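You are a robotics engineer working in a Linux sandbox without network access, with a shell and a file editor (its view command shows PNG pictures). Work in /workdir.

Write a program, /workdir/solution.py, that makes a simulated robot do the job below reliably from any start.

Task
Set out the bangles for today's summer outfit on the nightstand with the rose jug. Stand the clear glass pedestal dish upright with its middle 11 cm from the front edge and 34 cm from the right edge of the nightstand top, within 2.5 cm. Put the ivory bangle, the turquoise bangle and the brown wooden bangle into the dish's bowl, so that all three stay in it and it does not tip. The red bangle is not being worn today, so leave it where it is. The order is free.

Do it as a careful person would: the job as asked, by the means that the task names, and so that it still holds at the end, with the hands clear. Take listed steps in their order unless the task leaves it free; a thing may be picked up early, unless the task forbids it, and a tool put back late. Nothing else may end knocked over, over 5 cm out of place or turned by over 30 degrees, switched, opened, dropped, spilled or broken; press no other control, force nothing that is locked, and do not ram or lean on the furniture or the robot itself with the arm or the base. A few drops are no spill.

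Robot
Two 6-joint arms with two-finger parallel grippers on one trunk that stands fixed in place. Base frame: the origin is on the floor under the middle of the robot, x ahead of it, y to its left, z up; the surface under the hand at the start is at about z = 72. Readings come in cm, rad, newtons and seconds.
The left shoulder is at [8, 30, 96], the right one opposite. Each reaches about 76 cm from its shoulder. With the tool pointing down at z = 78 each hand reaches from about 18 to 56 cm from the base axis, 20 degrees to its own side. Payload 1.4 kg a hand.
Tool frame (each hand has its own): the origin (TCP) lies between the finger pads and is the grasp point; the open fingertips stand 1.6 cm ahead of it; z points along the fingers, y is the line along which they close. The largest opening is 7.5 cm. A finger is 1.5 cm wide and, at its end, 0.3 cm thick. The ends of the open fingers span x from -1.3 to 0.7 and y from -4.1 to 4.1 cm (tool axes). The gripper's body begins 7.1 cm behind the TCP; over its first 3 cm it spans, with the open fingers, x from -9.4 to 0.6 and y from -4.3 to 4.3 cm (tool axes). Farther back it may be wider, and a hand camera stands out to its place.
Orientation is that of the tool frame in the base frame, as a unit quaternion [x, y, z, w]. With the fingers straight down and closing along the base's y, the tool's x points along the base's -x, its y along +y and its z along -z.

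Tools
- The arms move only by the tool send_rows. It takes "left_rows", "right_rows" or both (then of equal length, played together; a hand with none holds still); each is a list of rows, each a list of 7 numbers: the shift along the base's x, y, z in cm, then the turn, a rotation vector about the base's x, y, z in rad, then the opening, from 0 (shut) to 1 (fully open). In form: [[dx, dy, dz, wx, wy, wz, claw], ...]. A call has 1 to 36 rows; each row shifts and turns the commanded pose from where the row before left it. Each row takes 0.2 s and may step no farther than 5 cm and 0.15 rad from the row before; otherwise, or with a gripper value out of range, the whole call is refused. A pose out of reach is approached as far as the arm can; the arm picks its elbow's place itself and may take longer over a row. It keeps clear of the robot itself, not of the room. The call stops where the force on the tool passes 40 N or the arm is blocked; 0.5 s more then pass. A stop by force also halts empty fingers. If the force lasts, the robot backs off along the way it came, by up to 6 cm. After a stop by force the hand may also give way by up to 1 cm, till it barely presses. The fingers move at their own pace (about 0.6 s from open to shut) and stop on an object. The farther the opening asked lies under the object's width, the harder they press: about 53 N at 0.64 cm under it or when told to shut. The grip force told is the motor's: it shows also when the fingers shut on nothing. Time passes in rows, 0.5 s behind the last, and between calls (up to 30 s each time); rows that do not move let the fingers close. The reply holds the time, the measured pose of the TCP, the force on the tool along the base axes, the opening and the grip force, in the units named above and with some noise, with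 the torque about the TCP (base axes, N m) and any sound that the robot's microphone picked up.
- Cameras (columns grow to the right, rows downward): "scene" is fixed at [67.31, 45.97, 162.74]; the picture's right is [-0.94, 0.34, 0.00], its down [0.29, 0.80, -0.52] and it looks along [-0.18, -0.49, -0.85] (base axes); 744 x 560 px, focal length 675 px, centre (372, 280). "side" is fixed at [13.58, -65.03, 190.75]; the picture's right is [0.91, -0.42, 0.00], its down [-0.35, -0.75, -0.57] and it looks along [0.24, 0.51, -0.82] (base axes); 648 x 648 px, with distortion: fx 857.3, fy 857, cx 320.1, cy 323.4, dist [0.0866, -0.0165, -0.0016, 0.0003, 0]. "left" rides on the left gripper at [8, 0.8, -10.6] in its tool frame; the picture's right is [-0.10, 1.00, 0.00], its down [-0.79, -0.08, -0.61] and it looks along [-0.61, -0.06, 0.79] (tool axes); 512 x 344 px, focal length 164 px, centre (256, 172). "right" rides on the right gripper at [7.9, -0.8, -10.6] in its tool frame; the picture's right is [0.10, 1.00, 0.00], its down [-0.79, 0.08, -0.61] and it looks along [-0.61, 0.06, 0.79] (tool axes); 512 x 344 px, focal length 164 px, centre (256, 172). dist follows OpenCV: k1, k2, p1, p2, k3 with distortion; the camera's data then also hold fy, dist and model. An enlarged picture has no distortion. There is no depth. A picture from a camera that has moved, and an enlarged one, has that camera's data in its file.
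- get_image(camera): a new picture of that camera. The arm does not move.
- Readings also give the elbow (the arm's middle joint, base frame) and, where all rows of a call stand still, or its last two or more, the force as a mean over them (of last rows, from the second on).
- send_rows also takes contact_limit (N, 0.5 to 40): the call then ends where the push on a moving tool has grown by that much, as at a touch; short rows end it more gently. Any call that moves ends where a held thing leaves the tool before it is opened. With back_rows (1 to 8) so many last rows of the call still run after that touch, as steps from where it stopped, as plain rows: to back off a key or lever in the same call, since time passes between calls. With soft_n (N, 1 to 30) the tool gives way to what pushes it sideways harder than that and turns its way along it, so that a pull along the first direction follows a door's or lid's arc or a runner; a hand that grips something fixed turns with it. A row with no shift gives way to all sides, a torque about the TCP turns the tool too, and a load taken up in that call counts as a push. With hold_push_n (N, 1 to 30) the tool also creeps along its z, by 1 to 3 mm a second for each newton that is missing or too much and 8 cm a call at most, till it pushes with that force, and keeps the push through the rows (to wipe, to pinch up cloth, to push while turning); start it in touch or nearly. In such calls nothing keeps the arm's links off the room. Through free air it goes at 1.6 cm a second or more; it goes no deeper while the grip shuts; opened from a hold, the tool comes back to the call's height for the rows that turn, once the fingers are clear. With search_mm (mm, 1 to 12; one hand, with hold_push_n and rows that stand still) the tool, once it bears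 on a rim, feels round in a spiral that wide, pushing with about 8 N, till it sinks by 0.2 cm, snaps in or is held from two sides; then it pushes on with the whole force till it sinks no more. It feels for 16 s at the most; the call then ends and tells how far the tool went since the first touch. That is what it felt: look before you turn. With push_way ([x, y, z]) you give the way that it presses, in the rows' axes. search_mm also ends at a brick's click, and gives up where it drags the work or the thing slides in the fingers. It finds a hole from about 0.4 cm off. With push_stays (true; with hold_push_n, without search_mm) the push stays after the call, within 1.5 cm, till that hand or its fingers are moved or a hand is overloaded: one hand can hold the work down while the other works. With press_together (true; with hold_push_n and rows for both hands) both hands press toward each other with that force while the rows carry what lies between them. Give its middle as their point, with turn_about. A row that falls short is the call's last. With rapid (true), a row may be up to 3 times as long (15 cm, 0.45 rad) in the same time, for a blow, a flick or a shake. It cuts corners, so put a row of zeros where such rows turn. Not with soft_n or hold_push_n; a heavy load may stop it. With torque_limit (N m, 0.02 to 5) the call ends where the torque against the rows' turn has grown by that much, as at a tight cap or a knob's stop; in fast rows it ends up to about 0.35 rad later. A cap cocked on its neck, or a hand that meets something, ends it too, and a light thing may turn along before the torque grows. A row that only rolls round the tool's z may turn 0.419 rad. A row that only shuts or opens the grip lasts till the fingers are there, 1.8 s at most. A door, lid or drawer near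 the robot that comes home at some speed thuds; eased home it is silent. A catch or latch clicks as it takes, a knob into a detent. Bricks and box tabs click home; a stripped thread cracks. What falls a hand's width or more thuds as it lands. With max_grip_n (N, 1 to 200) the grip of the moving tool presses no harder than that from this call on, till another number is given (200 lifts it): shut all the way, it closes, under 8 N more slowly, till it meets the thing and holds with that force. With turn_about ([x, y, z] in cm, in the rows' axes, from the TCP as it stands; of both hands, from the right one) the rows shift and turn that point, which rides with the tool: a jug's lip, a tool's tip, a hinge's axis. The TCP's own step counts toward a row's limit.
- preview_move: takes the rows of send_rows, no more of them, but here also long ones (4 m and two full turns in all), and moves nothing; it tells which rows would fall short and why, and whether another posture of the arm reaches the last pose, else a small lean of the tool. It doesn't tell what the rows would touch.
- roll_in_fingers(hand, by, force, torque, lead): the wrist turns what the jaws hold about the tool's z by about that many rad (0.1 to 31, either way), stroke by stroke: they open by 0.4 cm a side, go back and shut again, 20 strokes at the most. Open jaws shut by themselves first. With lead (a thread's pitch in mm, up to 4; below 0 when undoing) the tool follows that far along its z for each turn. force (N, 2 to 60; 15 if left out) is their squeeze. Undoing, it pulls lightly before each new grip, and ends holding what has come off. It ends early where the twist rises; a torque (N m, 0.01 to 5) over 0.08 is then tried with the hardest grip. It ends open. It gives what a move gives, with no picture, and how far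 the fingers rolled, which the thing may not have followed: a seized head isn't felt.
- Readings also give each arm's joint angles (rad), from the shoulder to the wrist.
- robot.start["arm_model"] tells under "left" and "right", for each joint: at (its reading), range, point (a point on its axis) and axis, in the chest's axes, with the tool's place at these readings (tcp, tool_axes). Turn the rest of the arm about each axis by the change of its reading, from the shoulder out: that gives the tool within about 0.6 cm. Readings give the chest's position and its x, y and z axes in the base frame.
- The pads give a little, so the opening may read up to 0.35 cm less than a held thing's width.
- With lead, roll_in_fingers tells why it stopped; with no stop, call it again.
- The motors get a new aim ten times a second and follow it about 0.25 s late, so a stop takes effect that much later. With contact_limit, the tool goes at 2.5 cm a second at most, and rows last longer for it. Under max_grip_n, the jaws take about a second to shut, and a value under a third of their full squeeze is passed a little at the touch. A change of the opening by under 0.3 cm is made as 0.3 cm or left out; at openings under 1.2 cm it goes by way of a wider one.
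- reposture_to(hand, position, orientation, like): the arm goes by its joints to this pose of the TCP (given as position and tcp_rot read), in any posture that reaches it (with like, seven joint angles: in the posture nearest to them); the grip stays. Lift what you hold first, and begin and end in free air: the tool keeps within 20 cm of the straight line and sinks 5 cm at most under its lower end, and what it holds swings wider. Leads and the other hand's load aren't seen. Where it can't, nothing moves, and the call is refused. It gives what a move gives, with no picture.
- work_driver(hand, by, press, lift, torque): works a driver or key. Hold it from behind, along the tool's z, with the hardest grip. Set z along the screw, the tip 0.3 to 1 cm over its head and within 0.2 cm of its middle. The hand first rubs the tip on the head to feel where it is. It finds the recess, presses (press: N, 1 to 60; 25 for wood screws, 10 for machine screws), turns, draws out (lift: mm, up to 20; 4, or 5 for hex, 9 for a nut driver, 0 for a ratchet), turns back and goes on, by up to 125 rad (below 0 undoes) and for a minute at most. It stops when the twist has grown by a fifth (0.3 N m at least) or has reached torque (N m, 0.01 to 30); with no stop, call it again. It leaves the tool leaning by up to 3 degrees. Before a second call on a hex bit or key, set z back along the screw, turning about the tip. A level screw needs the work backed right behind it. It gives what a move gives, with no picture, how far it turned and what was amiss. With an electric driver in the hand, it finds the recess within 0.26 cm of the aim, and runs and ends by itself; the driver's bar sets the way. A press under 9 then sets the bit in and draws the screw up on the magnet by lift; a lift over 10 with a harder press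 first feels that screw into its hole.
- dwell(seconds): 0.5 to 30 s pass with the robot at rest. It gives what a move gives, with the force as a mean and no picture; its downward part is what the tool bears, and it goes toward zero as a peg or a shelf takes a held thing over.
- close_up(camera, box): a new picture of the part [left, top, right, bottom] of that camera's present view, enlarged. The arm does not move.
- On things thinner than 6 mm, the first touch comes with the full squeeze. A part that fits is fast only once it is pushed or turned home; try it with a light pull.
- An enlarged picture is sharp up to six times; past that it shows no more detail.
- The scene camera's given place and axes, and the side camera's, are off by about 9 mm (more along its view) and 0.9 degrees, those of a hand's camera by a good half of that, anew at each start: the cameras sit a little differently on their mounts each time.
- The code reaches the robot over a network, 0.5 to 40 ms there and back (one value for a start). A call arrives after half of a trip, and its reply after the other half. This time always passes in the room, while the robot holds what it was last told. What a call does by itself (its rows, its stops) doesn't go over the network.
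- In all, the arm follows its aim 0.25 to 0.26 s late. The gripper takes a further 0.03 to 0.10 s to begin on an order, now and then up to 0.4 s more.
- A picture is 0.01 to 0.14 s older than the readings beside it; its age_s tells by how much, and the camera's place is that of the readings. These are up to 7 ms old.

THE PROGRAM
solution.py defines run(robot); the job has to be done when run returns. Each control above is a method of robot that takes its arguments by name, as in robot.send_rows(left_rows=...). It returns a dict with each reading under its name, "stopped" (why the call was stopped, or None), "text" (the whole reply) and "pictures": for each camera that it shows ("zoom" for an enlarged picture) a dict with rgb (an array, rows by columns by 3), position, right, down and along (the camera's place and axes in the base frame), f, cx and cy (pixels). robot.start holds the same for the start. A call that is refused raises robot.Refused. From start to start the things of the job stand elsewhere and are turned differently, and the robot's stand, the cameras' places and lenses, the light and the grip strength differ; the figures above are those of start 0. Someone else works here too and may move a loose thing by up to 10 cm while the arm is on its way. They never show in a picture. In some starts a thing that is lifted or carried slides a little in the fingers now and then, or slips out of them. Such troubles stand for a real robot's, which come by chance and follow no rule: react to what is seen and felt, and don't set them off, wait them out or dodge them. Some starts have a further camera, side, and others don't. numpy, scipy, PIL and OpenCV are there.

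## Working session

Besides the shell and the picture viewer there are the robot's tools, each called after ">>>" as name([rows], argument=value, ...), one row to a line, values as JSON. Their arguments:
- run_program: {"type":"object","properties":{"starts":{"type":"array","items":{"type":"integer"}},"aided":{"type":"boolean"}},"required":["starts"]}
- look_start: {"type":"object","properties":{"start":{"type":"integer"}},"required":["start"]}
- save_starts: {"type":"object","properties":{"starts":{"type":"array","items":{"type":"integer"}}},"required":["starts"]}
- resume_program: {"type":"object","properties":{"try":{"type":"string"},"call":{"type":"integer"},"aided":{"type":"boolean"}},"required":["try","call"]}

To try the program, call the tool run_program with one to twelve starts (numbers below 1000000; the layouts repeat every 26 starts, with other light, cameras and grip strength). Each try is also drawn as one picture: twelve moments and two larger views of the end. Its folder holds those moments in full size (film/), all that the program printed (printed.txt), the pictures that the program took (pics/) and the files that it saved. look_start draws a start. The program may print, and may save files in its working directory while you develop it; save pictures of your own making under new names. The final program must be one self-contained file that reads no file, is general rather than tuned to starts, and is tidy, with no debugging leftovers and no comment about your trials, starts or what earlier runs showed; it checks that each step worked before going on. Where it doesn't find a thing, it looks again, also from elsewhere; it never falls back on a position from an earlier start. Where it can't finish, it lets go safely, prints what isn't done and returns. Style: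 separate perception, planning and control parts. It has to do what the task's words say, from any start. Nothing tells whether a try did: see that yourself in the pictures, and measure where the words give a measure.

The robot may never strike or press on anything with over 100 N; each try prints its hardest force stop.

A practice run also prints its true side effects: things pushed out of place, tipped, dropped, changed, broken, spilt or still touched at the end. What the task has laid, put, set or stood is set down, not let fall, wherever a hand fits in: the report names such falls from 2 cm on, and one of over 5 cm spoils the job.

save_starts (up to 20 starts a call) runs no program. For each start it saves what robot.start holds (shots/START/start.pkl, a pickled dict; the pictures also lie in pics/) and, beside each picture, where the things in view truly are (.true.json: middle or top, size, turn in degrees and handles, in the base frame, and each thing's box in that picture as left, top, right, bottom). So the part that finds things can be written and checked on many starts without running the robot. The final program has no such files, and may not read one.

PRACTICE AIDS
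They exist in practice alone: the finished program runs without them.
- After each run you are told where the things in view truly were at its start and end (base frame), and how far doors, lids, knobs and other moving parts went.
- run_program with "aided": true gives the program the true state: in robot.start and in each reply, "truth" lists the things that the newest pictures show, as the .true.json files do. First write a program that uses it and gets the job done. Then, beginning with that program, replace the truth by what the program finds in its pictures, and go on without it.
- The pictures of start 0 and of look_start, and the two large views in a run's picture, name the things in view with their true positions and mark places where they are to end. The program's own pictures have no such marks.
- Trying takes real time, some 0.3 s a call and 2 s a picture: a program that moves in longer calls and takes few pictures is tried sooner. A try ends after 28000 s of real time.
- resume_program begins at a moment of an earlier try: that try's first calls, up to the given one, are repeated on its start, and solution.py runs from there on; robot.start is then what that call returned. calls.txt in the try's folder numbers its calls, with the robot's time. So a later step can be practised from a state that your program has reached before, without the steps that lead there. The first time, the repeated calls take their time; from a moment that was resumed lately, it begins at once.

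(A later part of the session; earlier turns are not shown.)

```bash
cd /workdir/dev && ./build.sh && python -c "import lib, dbg" && cp lib.py ../solution.py && wc -l src/*.py lib.py && cat src/a_head.py src/b_view.py src/c_shapes.py
```

```text
   114 src/a_head.py
   106 src/b_view.py
   122 src/c_shapes.py
   140 src/d_fit.py
   137 src/e_survey.py
   233 src/f_kin.py
   403 src/h_hand.py
  1255 lib.py
  2510 total
"""Stands the glass pedestal dish on its place and lays three bangles into its bowl.

Perception fits the outlines of things of known shape to the pictures, which also corrects the
cameras' poses. Planning picks grasps and ways that keep clear of what was seen. Control moves
the soft arms by what the hand cameras measure. Lengths are in cm, angles in rad.
"""
from collections import Counter
from itertools import islice

import cv2
import numpy as np
from scipy import ndimage
from scipy.spatial.transform import Rotation

UP = np.array([0.0, 0.0, 1.0])
TOP_Z = 72.0
GOAL_FROM_FRONT, GOAL_FROM_RIGHT = 11.0, 34.0
WORN = ("ivory bangle", "turquoise bangle", "wooden bangle")


class Trouble(Exception):
    """A step did not work."""


# ==================================================================================== geometry

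def norm(v):
    return np.linalg.norm(v, axis=-1)


def unit(v):
    return v / np.maximum(norm(v), 1e-9)[..., None]


def turn(vector):
    return Rotation.from_rotvec(vector).as_matrix()


def turn_vector(matrix):
    return Rotation.from_matrix(matrix).as_rotvec()


def heading(angle):
    return np.stack([np.cos(angle), np.sin(angle), 0 * angle], -1)


def bearing(v):
    return np.arctan2(v[1], v[0])


def circle(count):
    return heading(np.linspace(0, 2 * np.pi, count, endpoint=False))


def steps(limit, step):
    count = round(limit / step)
    return step * np.arange(-count, count + 1)


def grid(*axes):
    return np.stack(np.meshgrid(*axes, indexing="ij"), -1).reshape(-1, len(axes))


def yaws(limit, step):
    return turn(steps(limit, step)[:, None] * UP)


def leans(limit, step):
    vectors = grid(steps(limit, step), steps(limit, step), [0])
    return turn(vectors[norm(vectors) < limit + 0.3 * step])


class Pose:
    """A place and axes, with what is expected of them and how firmly (3 shifts, 3 turns)."""

    def __init__(self, p=(0, 0, 0), R=None, spread=None):
        self.p = np.array(p, float)
        self.R = np.eye(3) if R is None else np.array(R, float)
        self.expect(spread)

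    def expect(self, spread):
        """Takes the present pose as the expected one. With no spread, a fit leaves it alone."""
        self.p0, self.R0 = self.p, self.R
        self.spread = None if spread is None else np.maximum(spread, 1e-4)

    def deviation(self):
        return Pose(self.p0, self.R0).step_to(self)

    def step_to(self, other):
        return np.r_[other.p - self.p, turn_vector(other.R @ self.R.T)]

    def nudge(self, step):
        self.p = self.p + step[:3]
        self.R = turn(step[3:]) @ self.R

    def to_world(self, points):
        return points @ self.R.T + self.p

    def to_own(self, points):
        return (points - self.p) @ self.R

    def __matmul__(self, other):
        return Pose(self.to_world(other.p), self.R @ other.R)

    def inverse(self):
        return Pose(-self.p @ self.R, self.R.T)

    def shifted(self, shift):
        return Pose(self.p + shift, self.R)

    def tilt(self):
        return np.arccos(min(abs(self.R[2, 2]), 1))


# ======================================================================== perception: pictures

def camera_pose(picture):
    axes = np.stack([picture["right"], picture["down"], picture["along"]], 1)
    return Pose(picture["position"], Rotation.from_matrix(axes).as_matrix())


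def edge_quality(along, strength):
    """From 0 to 1: how well a gradient stands out of the grain and points the expected way."""
    return (np.maximum(along, 0) ** 2 / (strength ** 2 + 3.0)) ** 3


class View:
    """A picture with its lens and its camera's pose.

    Edges are sought in a channel: "pale" and "vivid" for things that are paler or more vivid
    than what lies behind them, "any" for a change of colour either way.
    """

    def __init__(self, picture, camera):
        self.camera = camera
        self.rgb = np.ascontiguousarray(picture["rgb"], np.uint8)
        self.f = np.array([picture["f"], picture.get("fy", picture["f"])], float)
        self.centre = np.array([picture["cx"], picture["cy"]], float) - 0.5
        self.dist = picture.get("dist")
        self.size = np.array(self.rgb.shape[1::-1])
        self._slopes, self._maps = {}, {}

    def project(self, points):
        d = self.camera.to_own(points)
        n = np.where(d[..., 2:] > 0.5, d[..., :2] / np.maximum(d[..., 2:], 0.5), 9.0)
        if self.dist is not None:
            k1, k2, p1, p2, k3 = self.dist
            x, y = np.clip(n[..., 0], -1, 1), np.clip(n[..., 1], -1, 1)
            r = x * x + y * y
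            g = 1 + r * (k1 + r * (k2 + r * k3))
            n = np.stack([x * g + 2 * p1 * x * y + p2 * (r + 2 * x * x),
                          y * g + p1 * (r + 2 * y * y) + 2 * p2 * x * y], -1)
        return n * self.f + self.centre

    def shows(self, pixels):
        u, v = pixels[..., 0], pixels[..., 1]
        return (u > 2) & (v > 2) & (u < self.size[0] - 3) & (v < self.size[1] - 3)

    def across(self, normals):
        """The picture's direction across the edges that have these normals."""
        return unit((normals @ self.camera.R)[..., :2])

    def cm_per_pixel(self, point):
        return max(self.camera.to_own(point)[2], 3.0) / self.f[0]

    @staticmethod
    def sample(image, pixels):
        places = np.clip(pixels, -9, 9999).astype(np.float32).reshape(-1, pixels.shape[-2], 2)
        return cv2.remap(image, places, None, cv2.INTER_LINEAR).reshape(pixels.shape[:-1] + image.shape[2:])

    def slopes(self, channel):
        """A channel's gradient, in units of the picture's grain."""
        if channel not in self._slopes:
            red, green, blue = colours = np.moveaxis(self.rgb, 2, 0).astype(np.float32, order="C")
            greys = {"pale": [0.3 * green + 0.7 * blue], "vivid": [colours.max(0)], "any": colours}[channel]
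            slopes = np.stack([np.dstack(np.gradient(cv2.GaussianBlur(np.sqrt(grey + 20), (0, 0), 1.2))[::-1])
                               for grey in greys])
            slopes = np.take_along_axis(slopes, norm(slopes).argmax(0)[None, :, :, None], 0)[0]
            self._slopes[channel] = slopes / np.float32(max(np.percentile(norm(slopes), 35), 0.006))
        return self._slopes[channel]

    def edge_maps(self, channel, blur):
        """For each of 16 ways: how much better the edges near each pixel point that way than any other."""
        size = 2 * int(np.clip(round(blur), 1, 14)) + 1
        if self._maps.get(channel, [0])[0] != size:
            slopes = self.slopes(channel)
            strength = norm(slopes)
            disc = cv2.getStructuringElement(cv2.MORPH_ELLIPSE, (size, size))
            qualities = (edge_quality(-slopes @ way[:2], strength) for way in circle(16).astype(np.float32))
            maps = np.stack([cv2.dilate(cv2.blur((100 * quality).astype(np.uint8), (3, 3)), disc)
                             for quality in qualities]).view(np.int8)
            if channel == "any":
                maps = np.maximum(maps, np.roll(maps, 8, 0))
            self._maps[channel] = size, maps - maps.mean(0, np.float32).round().astype(np.int8)
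        return self._maps[channel][1]

    def meet_edges(self, channel, blur, outlines, normals):
        """How well each of many moved copies of one outline lies on edges, give or take blur pixels."""
        way = np.round(bearing(self.across(normals).T) * 8 / np.pi).astype(int) % 16
        pixels = self.project(outlines)
        u, v = np.moveaxis(np.clip(pixels + 0.5, 0, self.size - 1).astype(int), -1, 0)
        return (self.edge_maps(channel, blur)[way, v, u] * (self.shows(pixels) & normals.any(-1))).mean(-1) / 100

    def measure_edges(self, channel, points, normals, reach):
        """For each outline point: how far along its normal the picture's edge lies, and its quality."""
        offsets = np.linspace(-reach, reach, 33)
        pixels = self.project(points[:, None] + offsets[:, None] * normals[:, None])
        slopes = self.sample(self.slopes(channel), pixels)
        along = -(slopes * self.across(normals)[:, None]).sum(-1)
        if channel == "any":
            along = np.abs(along)
        before, here, after = along[:, :-2], along[:, 1:-1], along[:, 2:]
        peaks = (here >= before) & (here > after)
        quality = (edge_quality(along, norm(slopes)) * self.shows(pixels))[:, 1:-1] * peaks
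        best = (quality * np.abs(here) ** 0.3 * np.exp(-2 * (offsets[1:-1] / reach) ** 2)).argmax(1)
        at = np.arange(len(points)), best
        fine = 0.5 * (before - after)[at] / np.minimum((before - 2 * here + after)[at], -1e-6)
        return offsets[best + 1] + np.clip(fine, -0.5, 0.5) * (offsets[1] - offsets[0]), quality[at]


# ========================================================================== perception: shapes
# outline(eye) gives the points of a shape's edges as seen from eye, and normals that are square
# to the lines of sight and point to the darker side (zero for an edge that is not to be sought).
# slack is how exact the outline is, and bulk lists the convex parts that the shape fills. All is
# in the shape's own frame.

def strokes(starts, ends, count):
    """Points spread along straight lines, and the lines' directions there."""
    runs = np.subtract(ends, starts)
    share = ((np.arange(count) + 0.5) / count)[:, None, None]
    return (starts + share * runs).reshape(-1, 3), np.tile(runs, (count, 1))


def sight_normals(points, tangents, toward, eye):
    normals = unit(np.cross(tangents, points - eye))
    return normals * np.sign((normals * toward).sum(-1, keepdims=True))


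def lathe(profile, count=48):
    """The corners of a turned body, from its (radius, height) pairs."""
    return np.concatenate([radius * circle(count) + height * UP for radius, height in profile])


def octagon(depths, half, low, high, cut):
    """The corners of an octagonal slab in a photo frame that leans back along x."""
    side = [(half - cut, low), (half, low + cut), (half, high - cut), (half - cut, high)]
    corners = [(depth, way * y, z) for depth in depths for y, z in side for way in (1, -1)]
    return np.array(corners) @ turn([0, 0.208, 0]).T + 0.27 * UP


class Solid:
    """A shape of convex parts, each as its corners, a number of outline points and 1 if pale, -1 if dark."""
    channel = "pale"

    def __init__(self, slack, parts, unseen=()):
        self.slack, self.parts = slack, parts
        self.bulk = [corners for corners, _, _ in parts] + list(unseen)

    def outline(self, eye):
        return tuple(map(np.concatenate, zip(*(self.part_outline(eye, *part) for part in self.parts))))

    @staticmethod
    def part_outline(eye, corners, count, shade):
        middle = corners.mean(0)
        sight = unit(middle - eye)
        side = unit(np.cross(sight, UP + [1e-3, 0, 0]))
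        seen = (corners - eye) @ np.stack([side, np.cross(sight, side), sight], 1)
        flat = seen[:, :2] / np.maximum(seen[:, 2:], 0.5)
        loop = cv2.convexHull(flat.astype(np.float32), returnPoints=False).ravel()
        loop = np.r_[loop, loop[0]]
        lengths = np.r_[0, np.cumsum(norm(np.diff(flat[loop], axis=0)))]
        at = np.interp((np.arange(count) + 0.5) / count * lengths[-1], lengths, np.arange(len(loop)))
        starts = corners[loop[at.astype(int)]]
        runs = corners[loop[at.astype(int) + 1]] - starts
        points = starts + runs * (at % 1)[:, None]
        return points, sight_normals(points, runs, shade * (points - middle), eye)


class Torus:
    """A bangle; its origin is its middle."""
    slack = 0.06

    def __init__(self, radius, tube, channel):
        self.radius, self.tube, self.channel = radius, tube, channel
        self.bulk = [lathe([(radius + tube, -tube), (radius + tube, tube)])]

    def outline(self, eye):
        radial = circle(40)
        core = self.radius * radial
        normals = unit(np.cross(np.cross(UP, radial), eye - core))
        normals = np.concatenate([normals, -normals])
        return np.concatenate([core, core]) + self.tube * normals, normals


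class Corner:
    """The front and the right edge of the nightstand's top; they run along its y and its x.

    The right edge counts only from over the top: from outside, the moulding under it looks the same.
    """
    channel, slack, bulk = "pale", 0.15, []
    MOULDING = 0.3

    def outline(self, eye):
        front = strokes([[-self.MOULDING, 2, 0]], [[-self.MOULDING, 66, 0]], 48)
        right = strokes([[2, 0, 0]], [[36, 0, 0]], 32)
        points, tangents = map(np.concatenate, zip(front, right))
        counts = np.repeat([True, eye[1] > 0], (48, 32))
        return points, counts[:, None] * sight_normals(points, tangents, [20, 30, 0] - points, eye)


class Fingers:
    """The edges of the two fingers in the tool's frame, at one opening."""
    channel, slack = "any", 0.04
    LINES = ([[0.85, 0.17, 1.38], [0.84, 0.61, -1.39], [0.87, 2.0, -4.88]],
             [[0.66, -0.1, 0.0], [0.58, 0.4, -5.2]],
             [[-0.4, 0.0, 1.3], [-1.64, 0.01, 0.53], [-2.87, 0.07, -1.43]])

    def __init__(self, gap):
        pieces = np.array([pair for line in self.LINES for pair in zip(line, line[1:])]) + [0, gap / 2, 0]
        pieces = np.concatenate([pieces, pieces * [1, -1, 1]])
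        self.points, self.tangents = strokes(pieces[:, 0], pieces[:, 1], 10)

    def outline(self, eye):
        return self.points, unit(np.cross(self.tangents, self.points - eye))


CORNER = Corner()
RIM_RADIUS, RIM_HEIGHT, WALL_SLOPE = 5.38, 12.79, 1.01
BOWL = [(1.2, 7.83), (1.72, 8.1), (2.24, 8.46), (2.77, 8.92), (3.29, 9.48), (3.81, 10.14), (4.33, 10.91),
        (4.86, 11.79), (RIM_RADIUS, RIM_HEIGHT)]
DISH = Solid(0.08, [(lathe(BOWL), 56, 1), (lathe([(3.15, 0), (3.15, 0.44)]), 40, 1)], [lathe([(1, 0), (1, 8)])])
PHOTO_FRAME = Solid(0.15, [(octagon((0, 1.27), 7.25, 0, 18.93, 3.4), 48, 1),
                           (octagon((0.52,), 3.9, 3.46, 15.47, 1.53), 24, -1)],
                    [np.array([(x, y, z) for x, z in ((1.5, 0), (9.5, 0), (4, 13)) for y in (-2, 2)])])
JUG = Solid(0.2, [(lathe([(2.8, 0.3), (4.8, 2.5), (5.7, 4.5), (5.25, 6.5), (4.15, 8.5)]), 40, 1),
                  (lathe([(4.42, 14.0)]), 24, -1)], [lathe([(4.2, 8.5), (5.5, 14), (3, 16.5)])])
LAMP = Solid(0.2, [(lathe([(5.15, 0.2), (6.85, 2.5), (7.25, 5.5), (6.73, 8.5), (5.42, 11.5), (2.9, 14.5)]), 40, 1),
                   (lathe([(8.7, 17.55), (8.25, 34.8)]), 48, 1)])
BANGLE, LIFTED_BANGLE = Torus(3.35, 0.55, "vivid"), Torus(3.35, 0.55, "any")
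BANGLES = {**dict.fromkeys(WORN, BANGLE), "red bangle": Torus(3.56, 0.65, "vivid")}
```

```bash
cd /workdir/dev && cat src/d_fit.py
```

```text
# ========================================================================= perception: fitting

class Thing(Pose):
    """A shape at a pose."""

    def __init__(self, shape, p=(0, 0, 0), R=None, spread=None):
        super().__init__(p, R, spread)
        self.shape = shape

    def outline(self, view):
        points, normals = self.shape.outline(self.to_own(view.camera.p))
        return self.to_world(points), normals @ self.R.T

    def edges(self, view, reach):
        """Its outline in a view, the measured offsets from it, their quality and their error."""
        points, normals = self.outline(view)
        error = np.hypot(self.shape.slack, 0.5 * view.cm_per_pixel(points.mean(0)))
        offsets, quality = view.measure_edges(self.shape.channel, points, normals, max(reach, 3 * error))
        return points, normals, offsets, quality, error

    def support(self, view):
        """The share of its outline that the view confirms."""
        _, _, offsets, quality, error = self.edges(view, 0)
        return float(np.mean(quality * np.exp(-0.5 * (offsets / (1.3 * error)) ** 2)))

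    def confirmation(self, views):
        """Its support from the two cameras that show it best."""
        supports = {view.camera: self.support(view) for view in sorted(views, key=self.support)}
        return np.prod(sorted(supports.values())[-2:]) ** 0.5


class Sight:
    """The line along which a camera saw the middle of a thing."""

    def __init__(self, camera, point):
        self.camera, self.way = camera, unit(camera.to_own(point))


def miss(thing, sight, _):
    """Like Thing.edges, for how far a line of sight passes from a thing's middle."""
    side = unit(np.cross(sight.way, [1, 0, 0]))
    normals = np.stack([side, np.cross(sight.way, side)]) @ sight.camera.R.T
    return np.tile(thing.p, (2, 1)), normals, normals @ (sight.camera.p - thing.p), np.ones(2), 0.25


def fit(sightings, reaches, cameras=True, measure=Thing.edges):
    """Moves the loose ones among the things and cameras till the outlines lie on the pictures' edges.

    sightings is a list of (thing, view); reaches tells how far each round looks for edges.
    """
    poses = [thing for thing, _ in sightings] + [view.camera for _, view in sightings if cameras]
    loose = list(dict.fromkeys(pose for pose in poses if pose.spread is not None))
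    if not loose:
        return
    firmness = np.concatenate([pose.spread for pose in loose]) ** -2.0
    for reach in reaches:
        rows, data = [], []
        for thing, view in sightings:
            points, normals, offsets, quality, error = measure(thing, view, reach)
            block = np.zeros((len(points), len(loose), 6))
            for pose, sign in ((thing, 1), (view.camera, -1)):
                if pose in loose:
                    block[:, loose.index(pose)] = sign * np.hstack([normals, np.cross(points - pose.p, normals)])
            rows.append(block.reshape(len(points), -1))
            data.append(np.stack([offsets, quality, np.full(len(points), error)]))
        rows, (offsets, quality, error) = np.concatenate(rows), np.concatenate(data, 1)
        pull = firmness * np.concatenate([pose.deviation() for pose in loose])
        step = np.zeros(len(firmness))
        for width in (0.8, 0.5, 0.3, 0.2):
            scale = np.maximum(width * reach, 2 * error)
            weighted = rows.T * (0.5 * quality / error ** 2 / (1 + ((offsets - rows @ step) / scale) ** 2) ** 2)
            step = np.linalg.solve(weighted @ rows + np.diag(firmness), weighted @ offsets - pull)
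        for pose, part in zip(loose, step.reshape(-1, 6)):
            pose.nudge(part)


def search(shape, views, places, axes, spread, slop, count, pivot=(0, 0, 0)):
    """Tries a shape at all places and with all axes; gives the best tries, fitted, the best first.

    pivot is the point of the shape that is put at the places; slop is about their spacing.
    """
    scores = np.zeros((len(axes), len(places)))
    cells = np.unique((places - places.min(0)) // 8, axis=0, return_inverse=True)[1].ravel()
    for view in views:
        blur = slop / view.cm_per_pixel(places.mean(0))
        for cell, k in np.ndindex(cells.max() + 1, len(axes)):
            block = places[cells == cell]
            points, normals = Thing(shape, block.mean(0) - axes[k] @ pivot, axes[k]).outline(view)
            outlines = points + (block - block.mean(0))[:, None]
            scores[k, cells == cell] += view.meet_edges(shape.channel, blur, outlines, normals)
    found = []
    for _ in range(count):
        k, at = np.unravel_index(scores.argmax(), scores.shape)
        scores[:, norm(places - places[at]) < 4 * slop] = -np.inf
        found.append(Thing(shape, places[at] - axes[k] @ pivot, axes[k], spread))
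        fit([(found[-1], view) for view in views], slop * np.array([1.6, 1.2, 0.8, 0.6]), cameras=False)
    return sorted(found, key=lambda thing: -sum(map(thing.support, views)))


def align(view, things):
    """Corrects a view's camera by things whose places are known."""
    camera, span = view.camera, 2.5 * view.camera.spread[3]
    vectors = grid(steps(span, span / 6), steps(span, span / 6), steps(span, span / 3)) @ camera.R.T
    turns, scores = turn(vectors), -0.5 * (norm(vectors) / span) ** 2
    for thing in things:
        points, normals = thing.outline(view)
        outlines = (points - camera.p) @ turns + camera.p
        scores += len(points) * view.meet_edges(thing.shape.channel, 0.12 * span * view.f[0], outlines, normals)
    camera.R = turns[scores.argmax()] @ camera.R
    fit([(thing, view) for thing in things], (1.2, 0.8, 0.6, 0.4))


def find_mount(pictures, gaps, nominal):
    """Where a hand's camera truly sits in the tool's frame, and how well the fingers confirm that."""
    mount = Pose(nominal.p, nominal.R, [0.6] * 3 + [0.005] * 3)
    sightings = [(Thing(Fingers(gap)), View(picture, mount)) for picture, gap in zip(pictures, gaps)]
    shifts = grid(steps(1.5, 0.1), steps(1.5, 0.1), steps(2.4, 0.16)) @ mount.R.T
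    scores = np.zeros(len(shifts))
    for fingers, view in sightings:
        points, normals = fingers.outline(view)
        blur = 0.08 / view.cm_per_pixel(fingers.p)
        scores += np.concatenate([view.meet_edges("any", blur, points - part[:, None], normals)
                                  for part in np.array_split(shifts, 30)])
    mount.p = mount.p + shifts[scores.argmax()]
    fit(sightings, (0.3, 0.2, 0.15, 0.15))
    return Pose(mount.p, mount.R), min(fingers.support(view) for fingers, view in sightings)


def find_held(thing, view):
    """A held thing as it now sits in the fingers. It and the view's camera are in the tool's frame."""
    grip = np.array([0, 0, 1.0])
    places = grip + grid(steps(1.2, 0.3), steps(0.3, 0.3), steps(1.2, 0.3))
    slid = search(thing.shape, [view], places, thing.R @ leans(0.6, 0.12), [0.5] * 3 + [0.1] * 3, 0.2, 3,
                  thing.to_own(grip))[0]
    same = Thing(thing.shape, thing.p, thing.R, [0.1] * 3 + [0.03] * 3)
    fit([(same, view)], (0.3, 0.2, 0.2))
    doubt = 0.12 + 0.4 * norm(turn_vector(slid.R @ same.R.T))
    return slid if slid.support(view) > same.support(view) + doubt else same
```

```bash
cd /workdir/dev && cat src/e_survey.py
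```

```text
# ======================================================================= perception: the scene

ON_TOP = [1, 1, 0.04, 0, 0, 0]
TOP_PLACES = grid(np.arange(28, 82, 0.7), np.arange(-50, 50, 0.7), [TOP_Z])
STANDING = {
    "nightstand": (CORNER, grid(np.arange(20, 54, 0.6), np.arange(-58, -18, 0.6), [TOP_Z]), yaws(0.125, 0.025)),
    "photo frame": (PHOTO_FRAME, TOP_PLACES, yaws(0.6, 0.15)),
    "jug": (JUG, TOP_PLACES, yaws(0, 1)),
    "lamp": (LAMP, TOP_PLACES, yaws(0, 1)),
    "dish": (DISH, TOP_PLACES, yaws(0, 1)),
}
CONFIRMED = 0.35


def colour_of(bangle, view):
    """The name of the bangle whose colour shows within this outline."""
    pixels = view.project(bangle.to_world(bangle.shape.radius * circle(40)))
    red, green, blue = np.median(view.sample(view.rgb, pixels)[view.shows(pixels)], 0) + 1
    if green > 1.25 * red:
        return "turquoise bangle"
    if min(red, green, blue) > 0.68 * max(red, green, blue):
        return "ivory bangle"
    return "wooden bangle" if green - blue > 0.18 * (red - min(green, blue)) else "red bangle"


def spot_bangles(views):
    """The bangles that lie on the top, the clearest first, each with its name."""
    places = grid(np.arange(24, 80, 0.45), np.arange(-52, 52, 0.45), [TOP_Z + BANGLE.tube])
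    spread = ON_TOP if len(views) > 1 else [1.5] * 3 + [0.06] * 3
    rings = search(BANGLE, views, places, yaws(0, 1), spread, 0.4, 8)
    shown = [(ring, max(views, key=ring.support)) for ring in rings]
    return [(colour_of(ring, view), ring) for ring, view in shown if ring.support(view) > 0.42]


def lying_bangle(name, place, spread=None):
    return Thing(BANGLES[name], [*place[:2], TOP_Z + BANGLES[name].tube], spread=spread)


def first_bangles(views):
    """Finds the bangles in each view alone, and corrects the cameras till their lines of sight meet."""
    spots = [(name, ring, view) for view in views for name, ring in spot_bangles([view])]
    bangles, sightings = {}, []
    for name in dict.fromkeys(name for name, _, _ in spots):
        named = [(ring, view) for other, ring, view in spots if other == name]
        places = np.array([ring.p0 for ring, _ in named])
        supports = np.array([ring.support(view) - 0.3 for ring, view in named])
        middle = places[(np.exp(-(norm(places - places[:, None]) / 5) ** 2) @ supports).argmax()]
        bangles[name] = lying_bangle(name, middle, [9, 9, 0, 0, 0, 0])
        sightings += [(bangles[name], Sight(view.camera, ring.p)) for ring, view in named if norm(ring.p0 - middle) < 10]
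    fit(sightings, (10, 8, 5, 3, 2), measure=miss)
    return {name: lying_bangle(name, ring.p) for name, ring in bangles.items()}


class Scene:
    """What is known of the nightstand and the things on it."""

    def __init__(self):
        self.things = {}
        self.in_bowl = {}

    @property
    def goal(self):
        return self.things["nightstand"].to_world(np.array([GOAL_FROM_FRONT, GOAL_FROM_RIGHT, 0]))

    def dish_error(self):
        return norm((self.things["dish"].p - self.goal)[:2])

    def missing(self):
        return [name for name in (*STANDING, *WORN) if name not in self.things and name not in self.in_bowl]

    def pile_height(self):
        """How high the bangles in the bowl reach above the dish's foot."""
        return max([ring.p[2] + 0.5 * BANGLE.radius * np.sin(ring.tilt()) + BANGLE.tube
                    for ring in self.in_bowl.values()], default=0)

    def update(self, views):
        """Checks the known things against these views, and seeks those that are not where they were."""
        known = dict(self.things)
        things = known or first_bangles(views)
        for view in views:
            align(view, things.values())
        self.things = {name: thing for name, thing in things.items()
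                       if name == "nightstand" or thing.confirmation(views) > CONFIRMED}
        self.refit(views, known)
        for name, (shape, places, axes) in STANDING.items():
            if name not in self.things:
                thing = search(shape, views, places, axes, ON_TOP[:5] + [0.1 * (len(axes) > 1)], 0.5, 4)[0]
                if thing.confirmation(views) > CONFIRMED:
                    self.things[name] = thing
                    self.refit(views, known)
                elif name in known and name != "dish":
                    self.things[name] = known[name]
        if not all(name in self.things for name in BANGLES):
            for name, ring in spot_bangles(views):
                if name not in self.things and ring.confirmation(views) > CONFIRMED:
                    self.things[name] = lying_bangle(name, ring.p)
                    self.in_bowl.pop(name, None)
            self.refit(views, known)

    def refit(self, views, known):
        """Fits the cameras and the things together; landmarks that are known already stay put."""
        for name, thing in self.things.items():
            if thing is not known.get(name) or name in ("dish", *WORN):
                thing.expect(ON_TOP[:5] + [0.1 * (thing.shape in (CORNER, PHOTO_FRAME))])
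        fit([(thing, view) for thing in self.things.values() for view in views], (1.0, 0.7, 0.5, 0.4, 0.3))
        for thing in self.things.values():
            thing.expect(None)

    def track(self, name, whole, close):
        """Measures a thing and a hand's camera from nearby; tells whether the thing is about where it was."""
        old = self.things[name]
        places = old.p + grid(steps(2, 0.25), steps(2, 0.25), [0])
        thing = search(old.shape, [close], places, [old.R], [0.3] * 3 + [0.02] * 3, 0.25, 2)[0]
        whole.camera.p = whole.camera.p + (old.p - thing.p) * UP
        thing = Thing(old.shape, [*thing.p[:2], old.p[2]], old.R, [0.5, 0.5, 0.04, 0, 0, 0])
        thing.p0 = old.p
        fit([(thing, close)] + [(other, whole) for other in self.things.values() if other is not old],
            (0.5, 0.4, 0.3, 0.2))
        thing.expect(None)
        if thing.support(close) < 0.8 * CONFIRMED:
            return False
        self.things[name] = thing
        return True

    def find_in_bowl(self, name, views):
        """Seeks a bangle on top of what lies in the bowl; tells whether it is there."""
        dish = self.things["dish"]
        low = max(self.pile_height() + 0.2, RIM_HEIGHT - 2.2)
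        places = dish.p + grid(steps(1.8, 0.3), steps(1.8, 0.3), low + np.arange(0, 2, 0.3))
        for ring in search(LIFTED_BANGLE, views, places, leans(0.45, 0.15), [0.5] * 3 + [0.1] * 3, 0.2, 4):
            best = max(views, key=ring.support)
            if ring.support(best) > CONFIRMED and colour_of(ring, best) == name:
                self.in_bowl[name] = ring.shifted(-dish.p)
                return True
        return False
```

```bash
cd /workdir/dev && cat src/f_kin.py
```

```text
# ==================================================================================== planning

DISH_LIFT = 1.4


def tool_axes(azimuth, pitch):
    """The tool's axes when it points down and leans out toward azimuth by pitch."""
    z = np.sin(pitch) * heading(azimuth) - np.cos(pitch) * UP
    y = heading(azimuth + np.pi / 2)
    return np.stack([np.cross(y, z), y, z], 1)


def upright(tool, held):
    """The least turn of the tool's axes with which a held thing is level."""
    normal = (tool @ held).R[:, 2]
    axis = np.cross(normal * np.sign(normal[2]), UP)
    return turn(unit(axis) * np.arcsin(min(norm(axis), 1))) @ tool.R


def placing(tool, held, place):
    """The pose, turned about as tool is, that holds a thing level with its origin at place."""
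    axes = upright(tool, held)
    return Pose(place - axes @ held.p, axes)


class Kinematics:
    """An arm's joints, from the model that the robot tells."""

    def __init__(self, start, side):
        model = start["arm_model"][side]
        chest = Pose(start["chest position"], np.array(start["chest axes"]).T)
        live = [i for i, (low, high) in enumerate(model["range"]) if high > low]
        self.rest = np.array(model["at"])[live]
        self.range = np.array(model["range"])[live] + [0.06, -0.06]
        self.points = chest.to_world(np.array(model["point"])[live])
        self.axes = unit(np.array(model["axis"])[live] @ chest.R.T)
        self.tool = chest @ Pose(model["tcp"], Rotation.from_matrix(np.array(model["tool_axes"]).T).as_matrix())
        self.base = self.points[0]

    def forward(self, angles):
        """The tool's pose, and how it shifts and turns with each joint."""
        link, points, axes = Pose(), [], []
        for point, axis, rotation in zip(self.points, self.axes, turn(self.axes * (angles - self.rest)[:, None])):
            points.append(link.to_world(point))
            axes.append(link.R @ axis)
            link = link @ Pose(point - rotation @ point, rotation)
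        tool = link @ self.tool
        return tool, np.hstack([np.cross(axes, tool.p - points), axes]).T

    def inverse(self, pose):
        """Joint angles for a pose, or None where it is out of reach."""
        angles, weights = self.rest, np.repeat([1, 20], 3)
        for _ in range(30):
            tool, jacobian = self.forward(angles)
            error, jacobian = weights * tool.step_to(pose), weights[:, None] * jacobian
            if norm(error) < 0.05:
                return angles
            step = np.linalg.solve(jacobian.T @ jacobian + np.eye(len(angles)), jacobian.T @ error)
            angles = np.clip(angles + step * min(1, 0.4 / np.abs(step).max()), *self.range.T)
        return None

    def reaches(self, pose, spare):
        """Whether a pose is in reach, with so much to spare for the soft joints."""
        farther = spare * (heading(bearing(pose.p - self.base)) + UP)
        return self.inverse(pose.shifted(farther)) is not None and self.inverse(pose) is not None


# Balls (x, y, z, radius) that fill the half open hand, its wrist and its camera, in the tool's frame.
HAND_BALLS = np.array(
    [(x, way * y, z, radius) for way in (1, -1) for x, y, z, radius in (
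        (0, 1.8, 0.8, 1.0), (-0.9, 1.8, -1.5, 1.8), (-1.8, 2.2, -4.6, 2.6), (-6.0, 2.2, -5.4, 2.6),
        (-1.6, 2.2, -8.6, 2.8), (-7.2, 2.2, -8.6, 2.8))]
    + [(-4.3, 0, -12, 3.6), (-4.3, 0, -16, 3.6), (-4.3, 0, -21, 4.8), (-9.5, 0, -20.5, 5),
       (3.5, 0, -12, 1.8), (8.8, 0, -11.6, 2.6)])
LOAD_POINTS = {DISH: lathe([(RIM_RADIUS, RIM_HEIGHT), (3.5, 9.7), (3.15, 0)], 14),
               LIFTED_BANGLE: lathe([(BANGLE.radius + BANGLE.tube, -0.3)], 14)}


def balls(held=None):
    """The hand's balls, with those of a thing that it holds."""
    if held is None:
        return HAND_BALLS
    points = held.to_world(LOAD_POINTS[held.shape])
    return np.vstack([HAND_BALLS, np.c_[points, np.full(len(points), 0.3)]])


class Room:
    """How far each place is from the things on the top and from the wall behind them."""
    CELL, LOW, SIZE = 0.75, np.array([12, -66, 70.0]), np.array([110, 176, 76])
    MARGIN = 4.0

    def __init__(self, scene, *without):
        random = np.random.default_rng(0)
        free, wall = np.ones(self.SIZE, bool), 0
        for name, thing in scene.things.items():
            for corners in thing.shape.bulk:
                ends = corners[random.integers(len(corners), size=(2, 3000))]
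                points = thing.to_world(strokes(*ends, 12)[0])
                cells = np.clip(np.round((points - self.LOW) / self.CELL).astype(int), 0, self.SIZE - 1)
                wall = max(wall, cells[:, 0].max() + 4)
                if name not in without:
                    free[tuple(cells.T)] = False
        free[min(wall, self.SIZE[0] - 1):] = False
        self.distances = self.CELL * ndimage.distance_transform_edt(free)

    def distance(self, points):
        cells = np.moveaxis((points - self.LOW) / self.CELL, -1, 0)
        return ndimage.map_coordinates(self.distances, cells, order=1, mode="nearest")

    def clearance(self, body, places, axes):
        return (self.distance(places[..., None, :] + body[:, :3] @ np.swapaxes(axes, -1, -2)) - body[:, 3]).min(-1)

    def crowding(self, clearance):
        return np.maximum(self.MARGIN - clearance, 0) ** 2 + 20 * np.maximum(1 - clearance, 0)

    def hidden(self, thing, eye):
        """The share of a thing's outline that other things hide from eye."""
        points = thing.to_world(thing.shape.outline(thing.to_own(eye))[0])
        return np.mean(self.distance(np.linspace(eye[None], points, 40)).min(0) < 0.4)

    def way(self, body, start, end, rise):
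        """Poses that lead from start to end clear of the things, with the way's cost and least clearance.

        The way stays between the heights of its ends, or at most rise above them.
        """
        random = np.random.default_rng(0)
        share = np.linspace(0, 1, 31)
        blend = np.maximum(1 - np.abs(3 * share[:, None] - np.arange(4)), 0)
        axes = turn(share[:, None] * turn_vector(end.R @ start.R.T)) @ start.R
        low, high = np.minimum(start.p, end.p) - [4, 14, 0], np.maximum(start.p, end.p) + [1, 14, rise]
        best = np.linspace(start.p, end.p, 4)
        for width in 9 * 0.7 ** np.arange(9):
            tries = np.repeat(best[None], 160, 0)
            tries[1:, 1:3] = np.clip(tries[1:, 1:3] + width * random.normal(size=(159, 2, 3)), low, high)
            places = blend @ tries
            clearance = self.clearance(body, places, axes)
            lengths = norm(np.diff(places, axis=1))
            crowding = self.crowding(clearance[:, 1:-1])
            costs = (lengths[:, 1:] * (1 + crowding)).sum(1) + 3 * crowding.max(1) + 3 * lengths.max(1)
            best = tries[costs.argmin()]
        return list(map(Pose, blend @ best, axes))[5::5], costs.min(), clearance[costs.argmin()].min()


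class Grasp:
    """A hand's plan for one thing: its pose at taking and at leaving it, and the way out of the first."""

    def __init__(self, key, hand, take, leave, out, cost):
        self.key, self.hand, self.take, self.leave, self.out, self.cost = key, hand, take, leave, out, cost


def dish_grasps(scene, hand):
    """Pinches of the rim at a side, with the fingers flat on the bowl's wall."""
    dish, base = scene.things["dish"], hand.kinematics.base
    depth = 1.3 if scene.in_bowl else 1.9
    radial = bearing(dish.p - base)
    for around, lean, way in grid([0.6, 0.8, 1.0, 1.2, 1.4], [0.35, 0.6, 0.85, 1.1], [1, -1]):
        outward = heading(radial + np.pi + way * around)
        down = -np.cos(WALL_SLOPE) * outward - np.sin(WALL_SLOPE) * UP
        y = way * (np.cos(WALL_SLOPE) * UP - np.sin(WALL_SLOPE) * outward)
        z = np.cos(lean) * down + np.sin(lean) * way * np.cross(UP, outward)
        tips = dish.p + (RIM_RADIUS - 0.13) * outward + (RIM_HEIGHT - 0.1) * UP + depth * down
        take = Pose(tips - 1.6 * z, np.stack([np.cross(y, z), y, z], 1))
        swing = turn((bearing(scene.goal - base) - radial) * UP)
        leave = Pose(scene.goal + swing @ (take.p - dish.p), swing @ take.R)
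        cost = 4 * abs(around - 1) + 8 * abs(lean - 0.5) + 15 * (lean > 1)
        yield Grasp(("dish", hand.side, around, lean, way), hand, take, leave, -z, cost)


def bangle_grasps(scene, hand, name, place):
    """Pinches of the band at a side, with one finger inside and the tips on the top."""
    ring, base = scene.things[name], hand.kinematics.base
    for pitch, aside, way in grid([0.3, 0.42, 0.54, 0.66], steps(0.8, 0.4), [1, -1]):
        poses = []
        for middle, azimuth in ((ring.p, bearing(ring.p - base) + aside), (place, bearing(place - base))):
            axes = tool_axes(azimuth, pitch)
            height = 0.5 * np.sin(pitch) + 1.6 * np.cos(pitch) - BANGLE.tube
            poses.append(Pose(middle + way * BANGLE.radius * axes[:, 1] - 0.5 * heading(azimuth) + height * UP, axes))
        cost = 12 * abs(pitch - 0.3) + 4 * abs(aside) + 0.2 * norm(ring.p - base)
        yield Grasp((name, hand.side, pitch, aside, way), hand, *poses, UP, cost)


def workable(grasps, tries, taking, leaving, count):
    """The best few grasps that are in reach and keep clear; taking and leaving are rooms."""
    rated = []
    for grasp in grasps:
        poses = [(room, pose.shifted(back * grasp.out))
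                 for room, pose in ((taking, grasp.take), (leaving, grasp.leave)) for back in (0, 4, 8)]
        clearance = np.array([room.clearance(HAND_BALLS, pose.p, pose.R) for room, pose in poses])
        if clearance.min() > 0:
            grasp.cost += taking.crowding(clearance).sum() + 3 * tries[grasp.key] ** 2
            rated.append((grasp, [pose for _, pose in poses]))
    rated.sort(key=lambda entry: entry[0].cost)
    found = []
    for spare in (2, 0.5):
        found = found or list(islice((grasp for grasp, poses in rated if all(
            grasp.hand.kinematics.reaches(grasp.hand.as_read(pose), spare) for pose in poses)), count))
    return found


def plan_dish(scene, hands, tries):
    room, dish = Room(scene, "dish"), scene.things["dish"]
    grasps = [grasp for hand in hands for grasp in dish_grasps(scene, hand)]
    rated = []
    for grasp in workable(grasps, tries, room, room, 6):
        held = grasp.take.inverse() @ dish
        _, cost, clearance = room.way(balls(Thing(DISH, held.p, held.R)), grasp.take.shifted(DISH_LIFT * UP),
                                      grasp.leave.shifted(DISH_LIFT * UP), 0)
        if clearance > -0.5:
            hidden = room.hidden(dish, (grasp.take.shifted(4 * grasp.out) @ grasp.hand.mount).p)
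            rated.append((grasp.cost + 0.3 * cost + 30 * hidden, grasp))
    if not rated:
        raise Trouble("no hand can take the dish to its place")
    return min(rated, key=lambda entry: entry[0])[1]


def plan_bangle(scene, hands, tries, name, place):
    grasps = [grasp for hand in hands for grasp in bangle_grasps(scene, hand, name, place)]
    found = workable(grasps, tries, Room(scene, name), Room(scene, name, "dish"), 1)
    if not found:
        raise Trouble(f"no hand can take the {name}")
    return found[0]


def free_place(scene, near, *without):
    """Where a bangle can lie, close to near and out of the way of the dish."""
    top = scene.things["nightstand"]
    width = max(top.to_own(thing.p)[1] for thing in scene.things.values())
    places = top.to_world(grid(np.arange(6, 17.0), np.arange(7, width + 1), [BANGLE.tube]))
    room = Room(scene, *without)
    tight = np.maximum(7 - room.distance(places), 0) + np.maximum(13 - norm(places - scene.goal), 0)
    return places[(20 * tight + norm((places - near)[:, :2])).argmin()]
```

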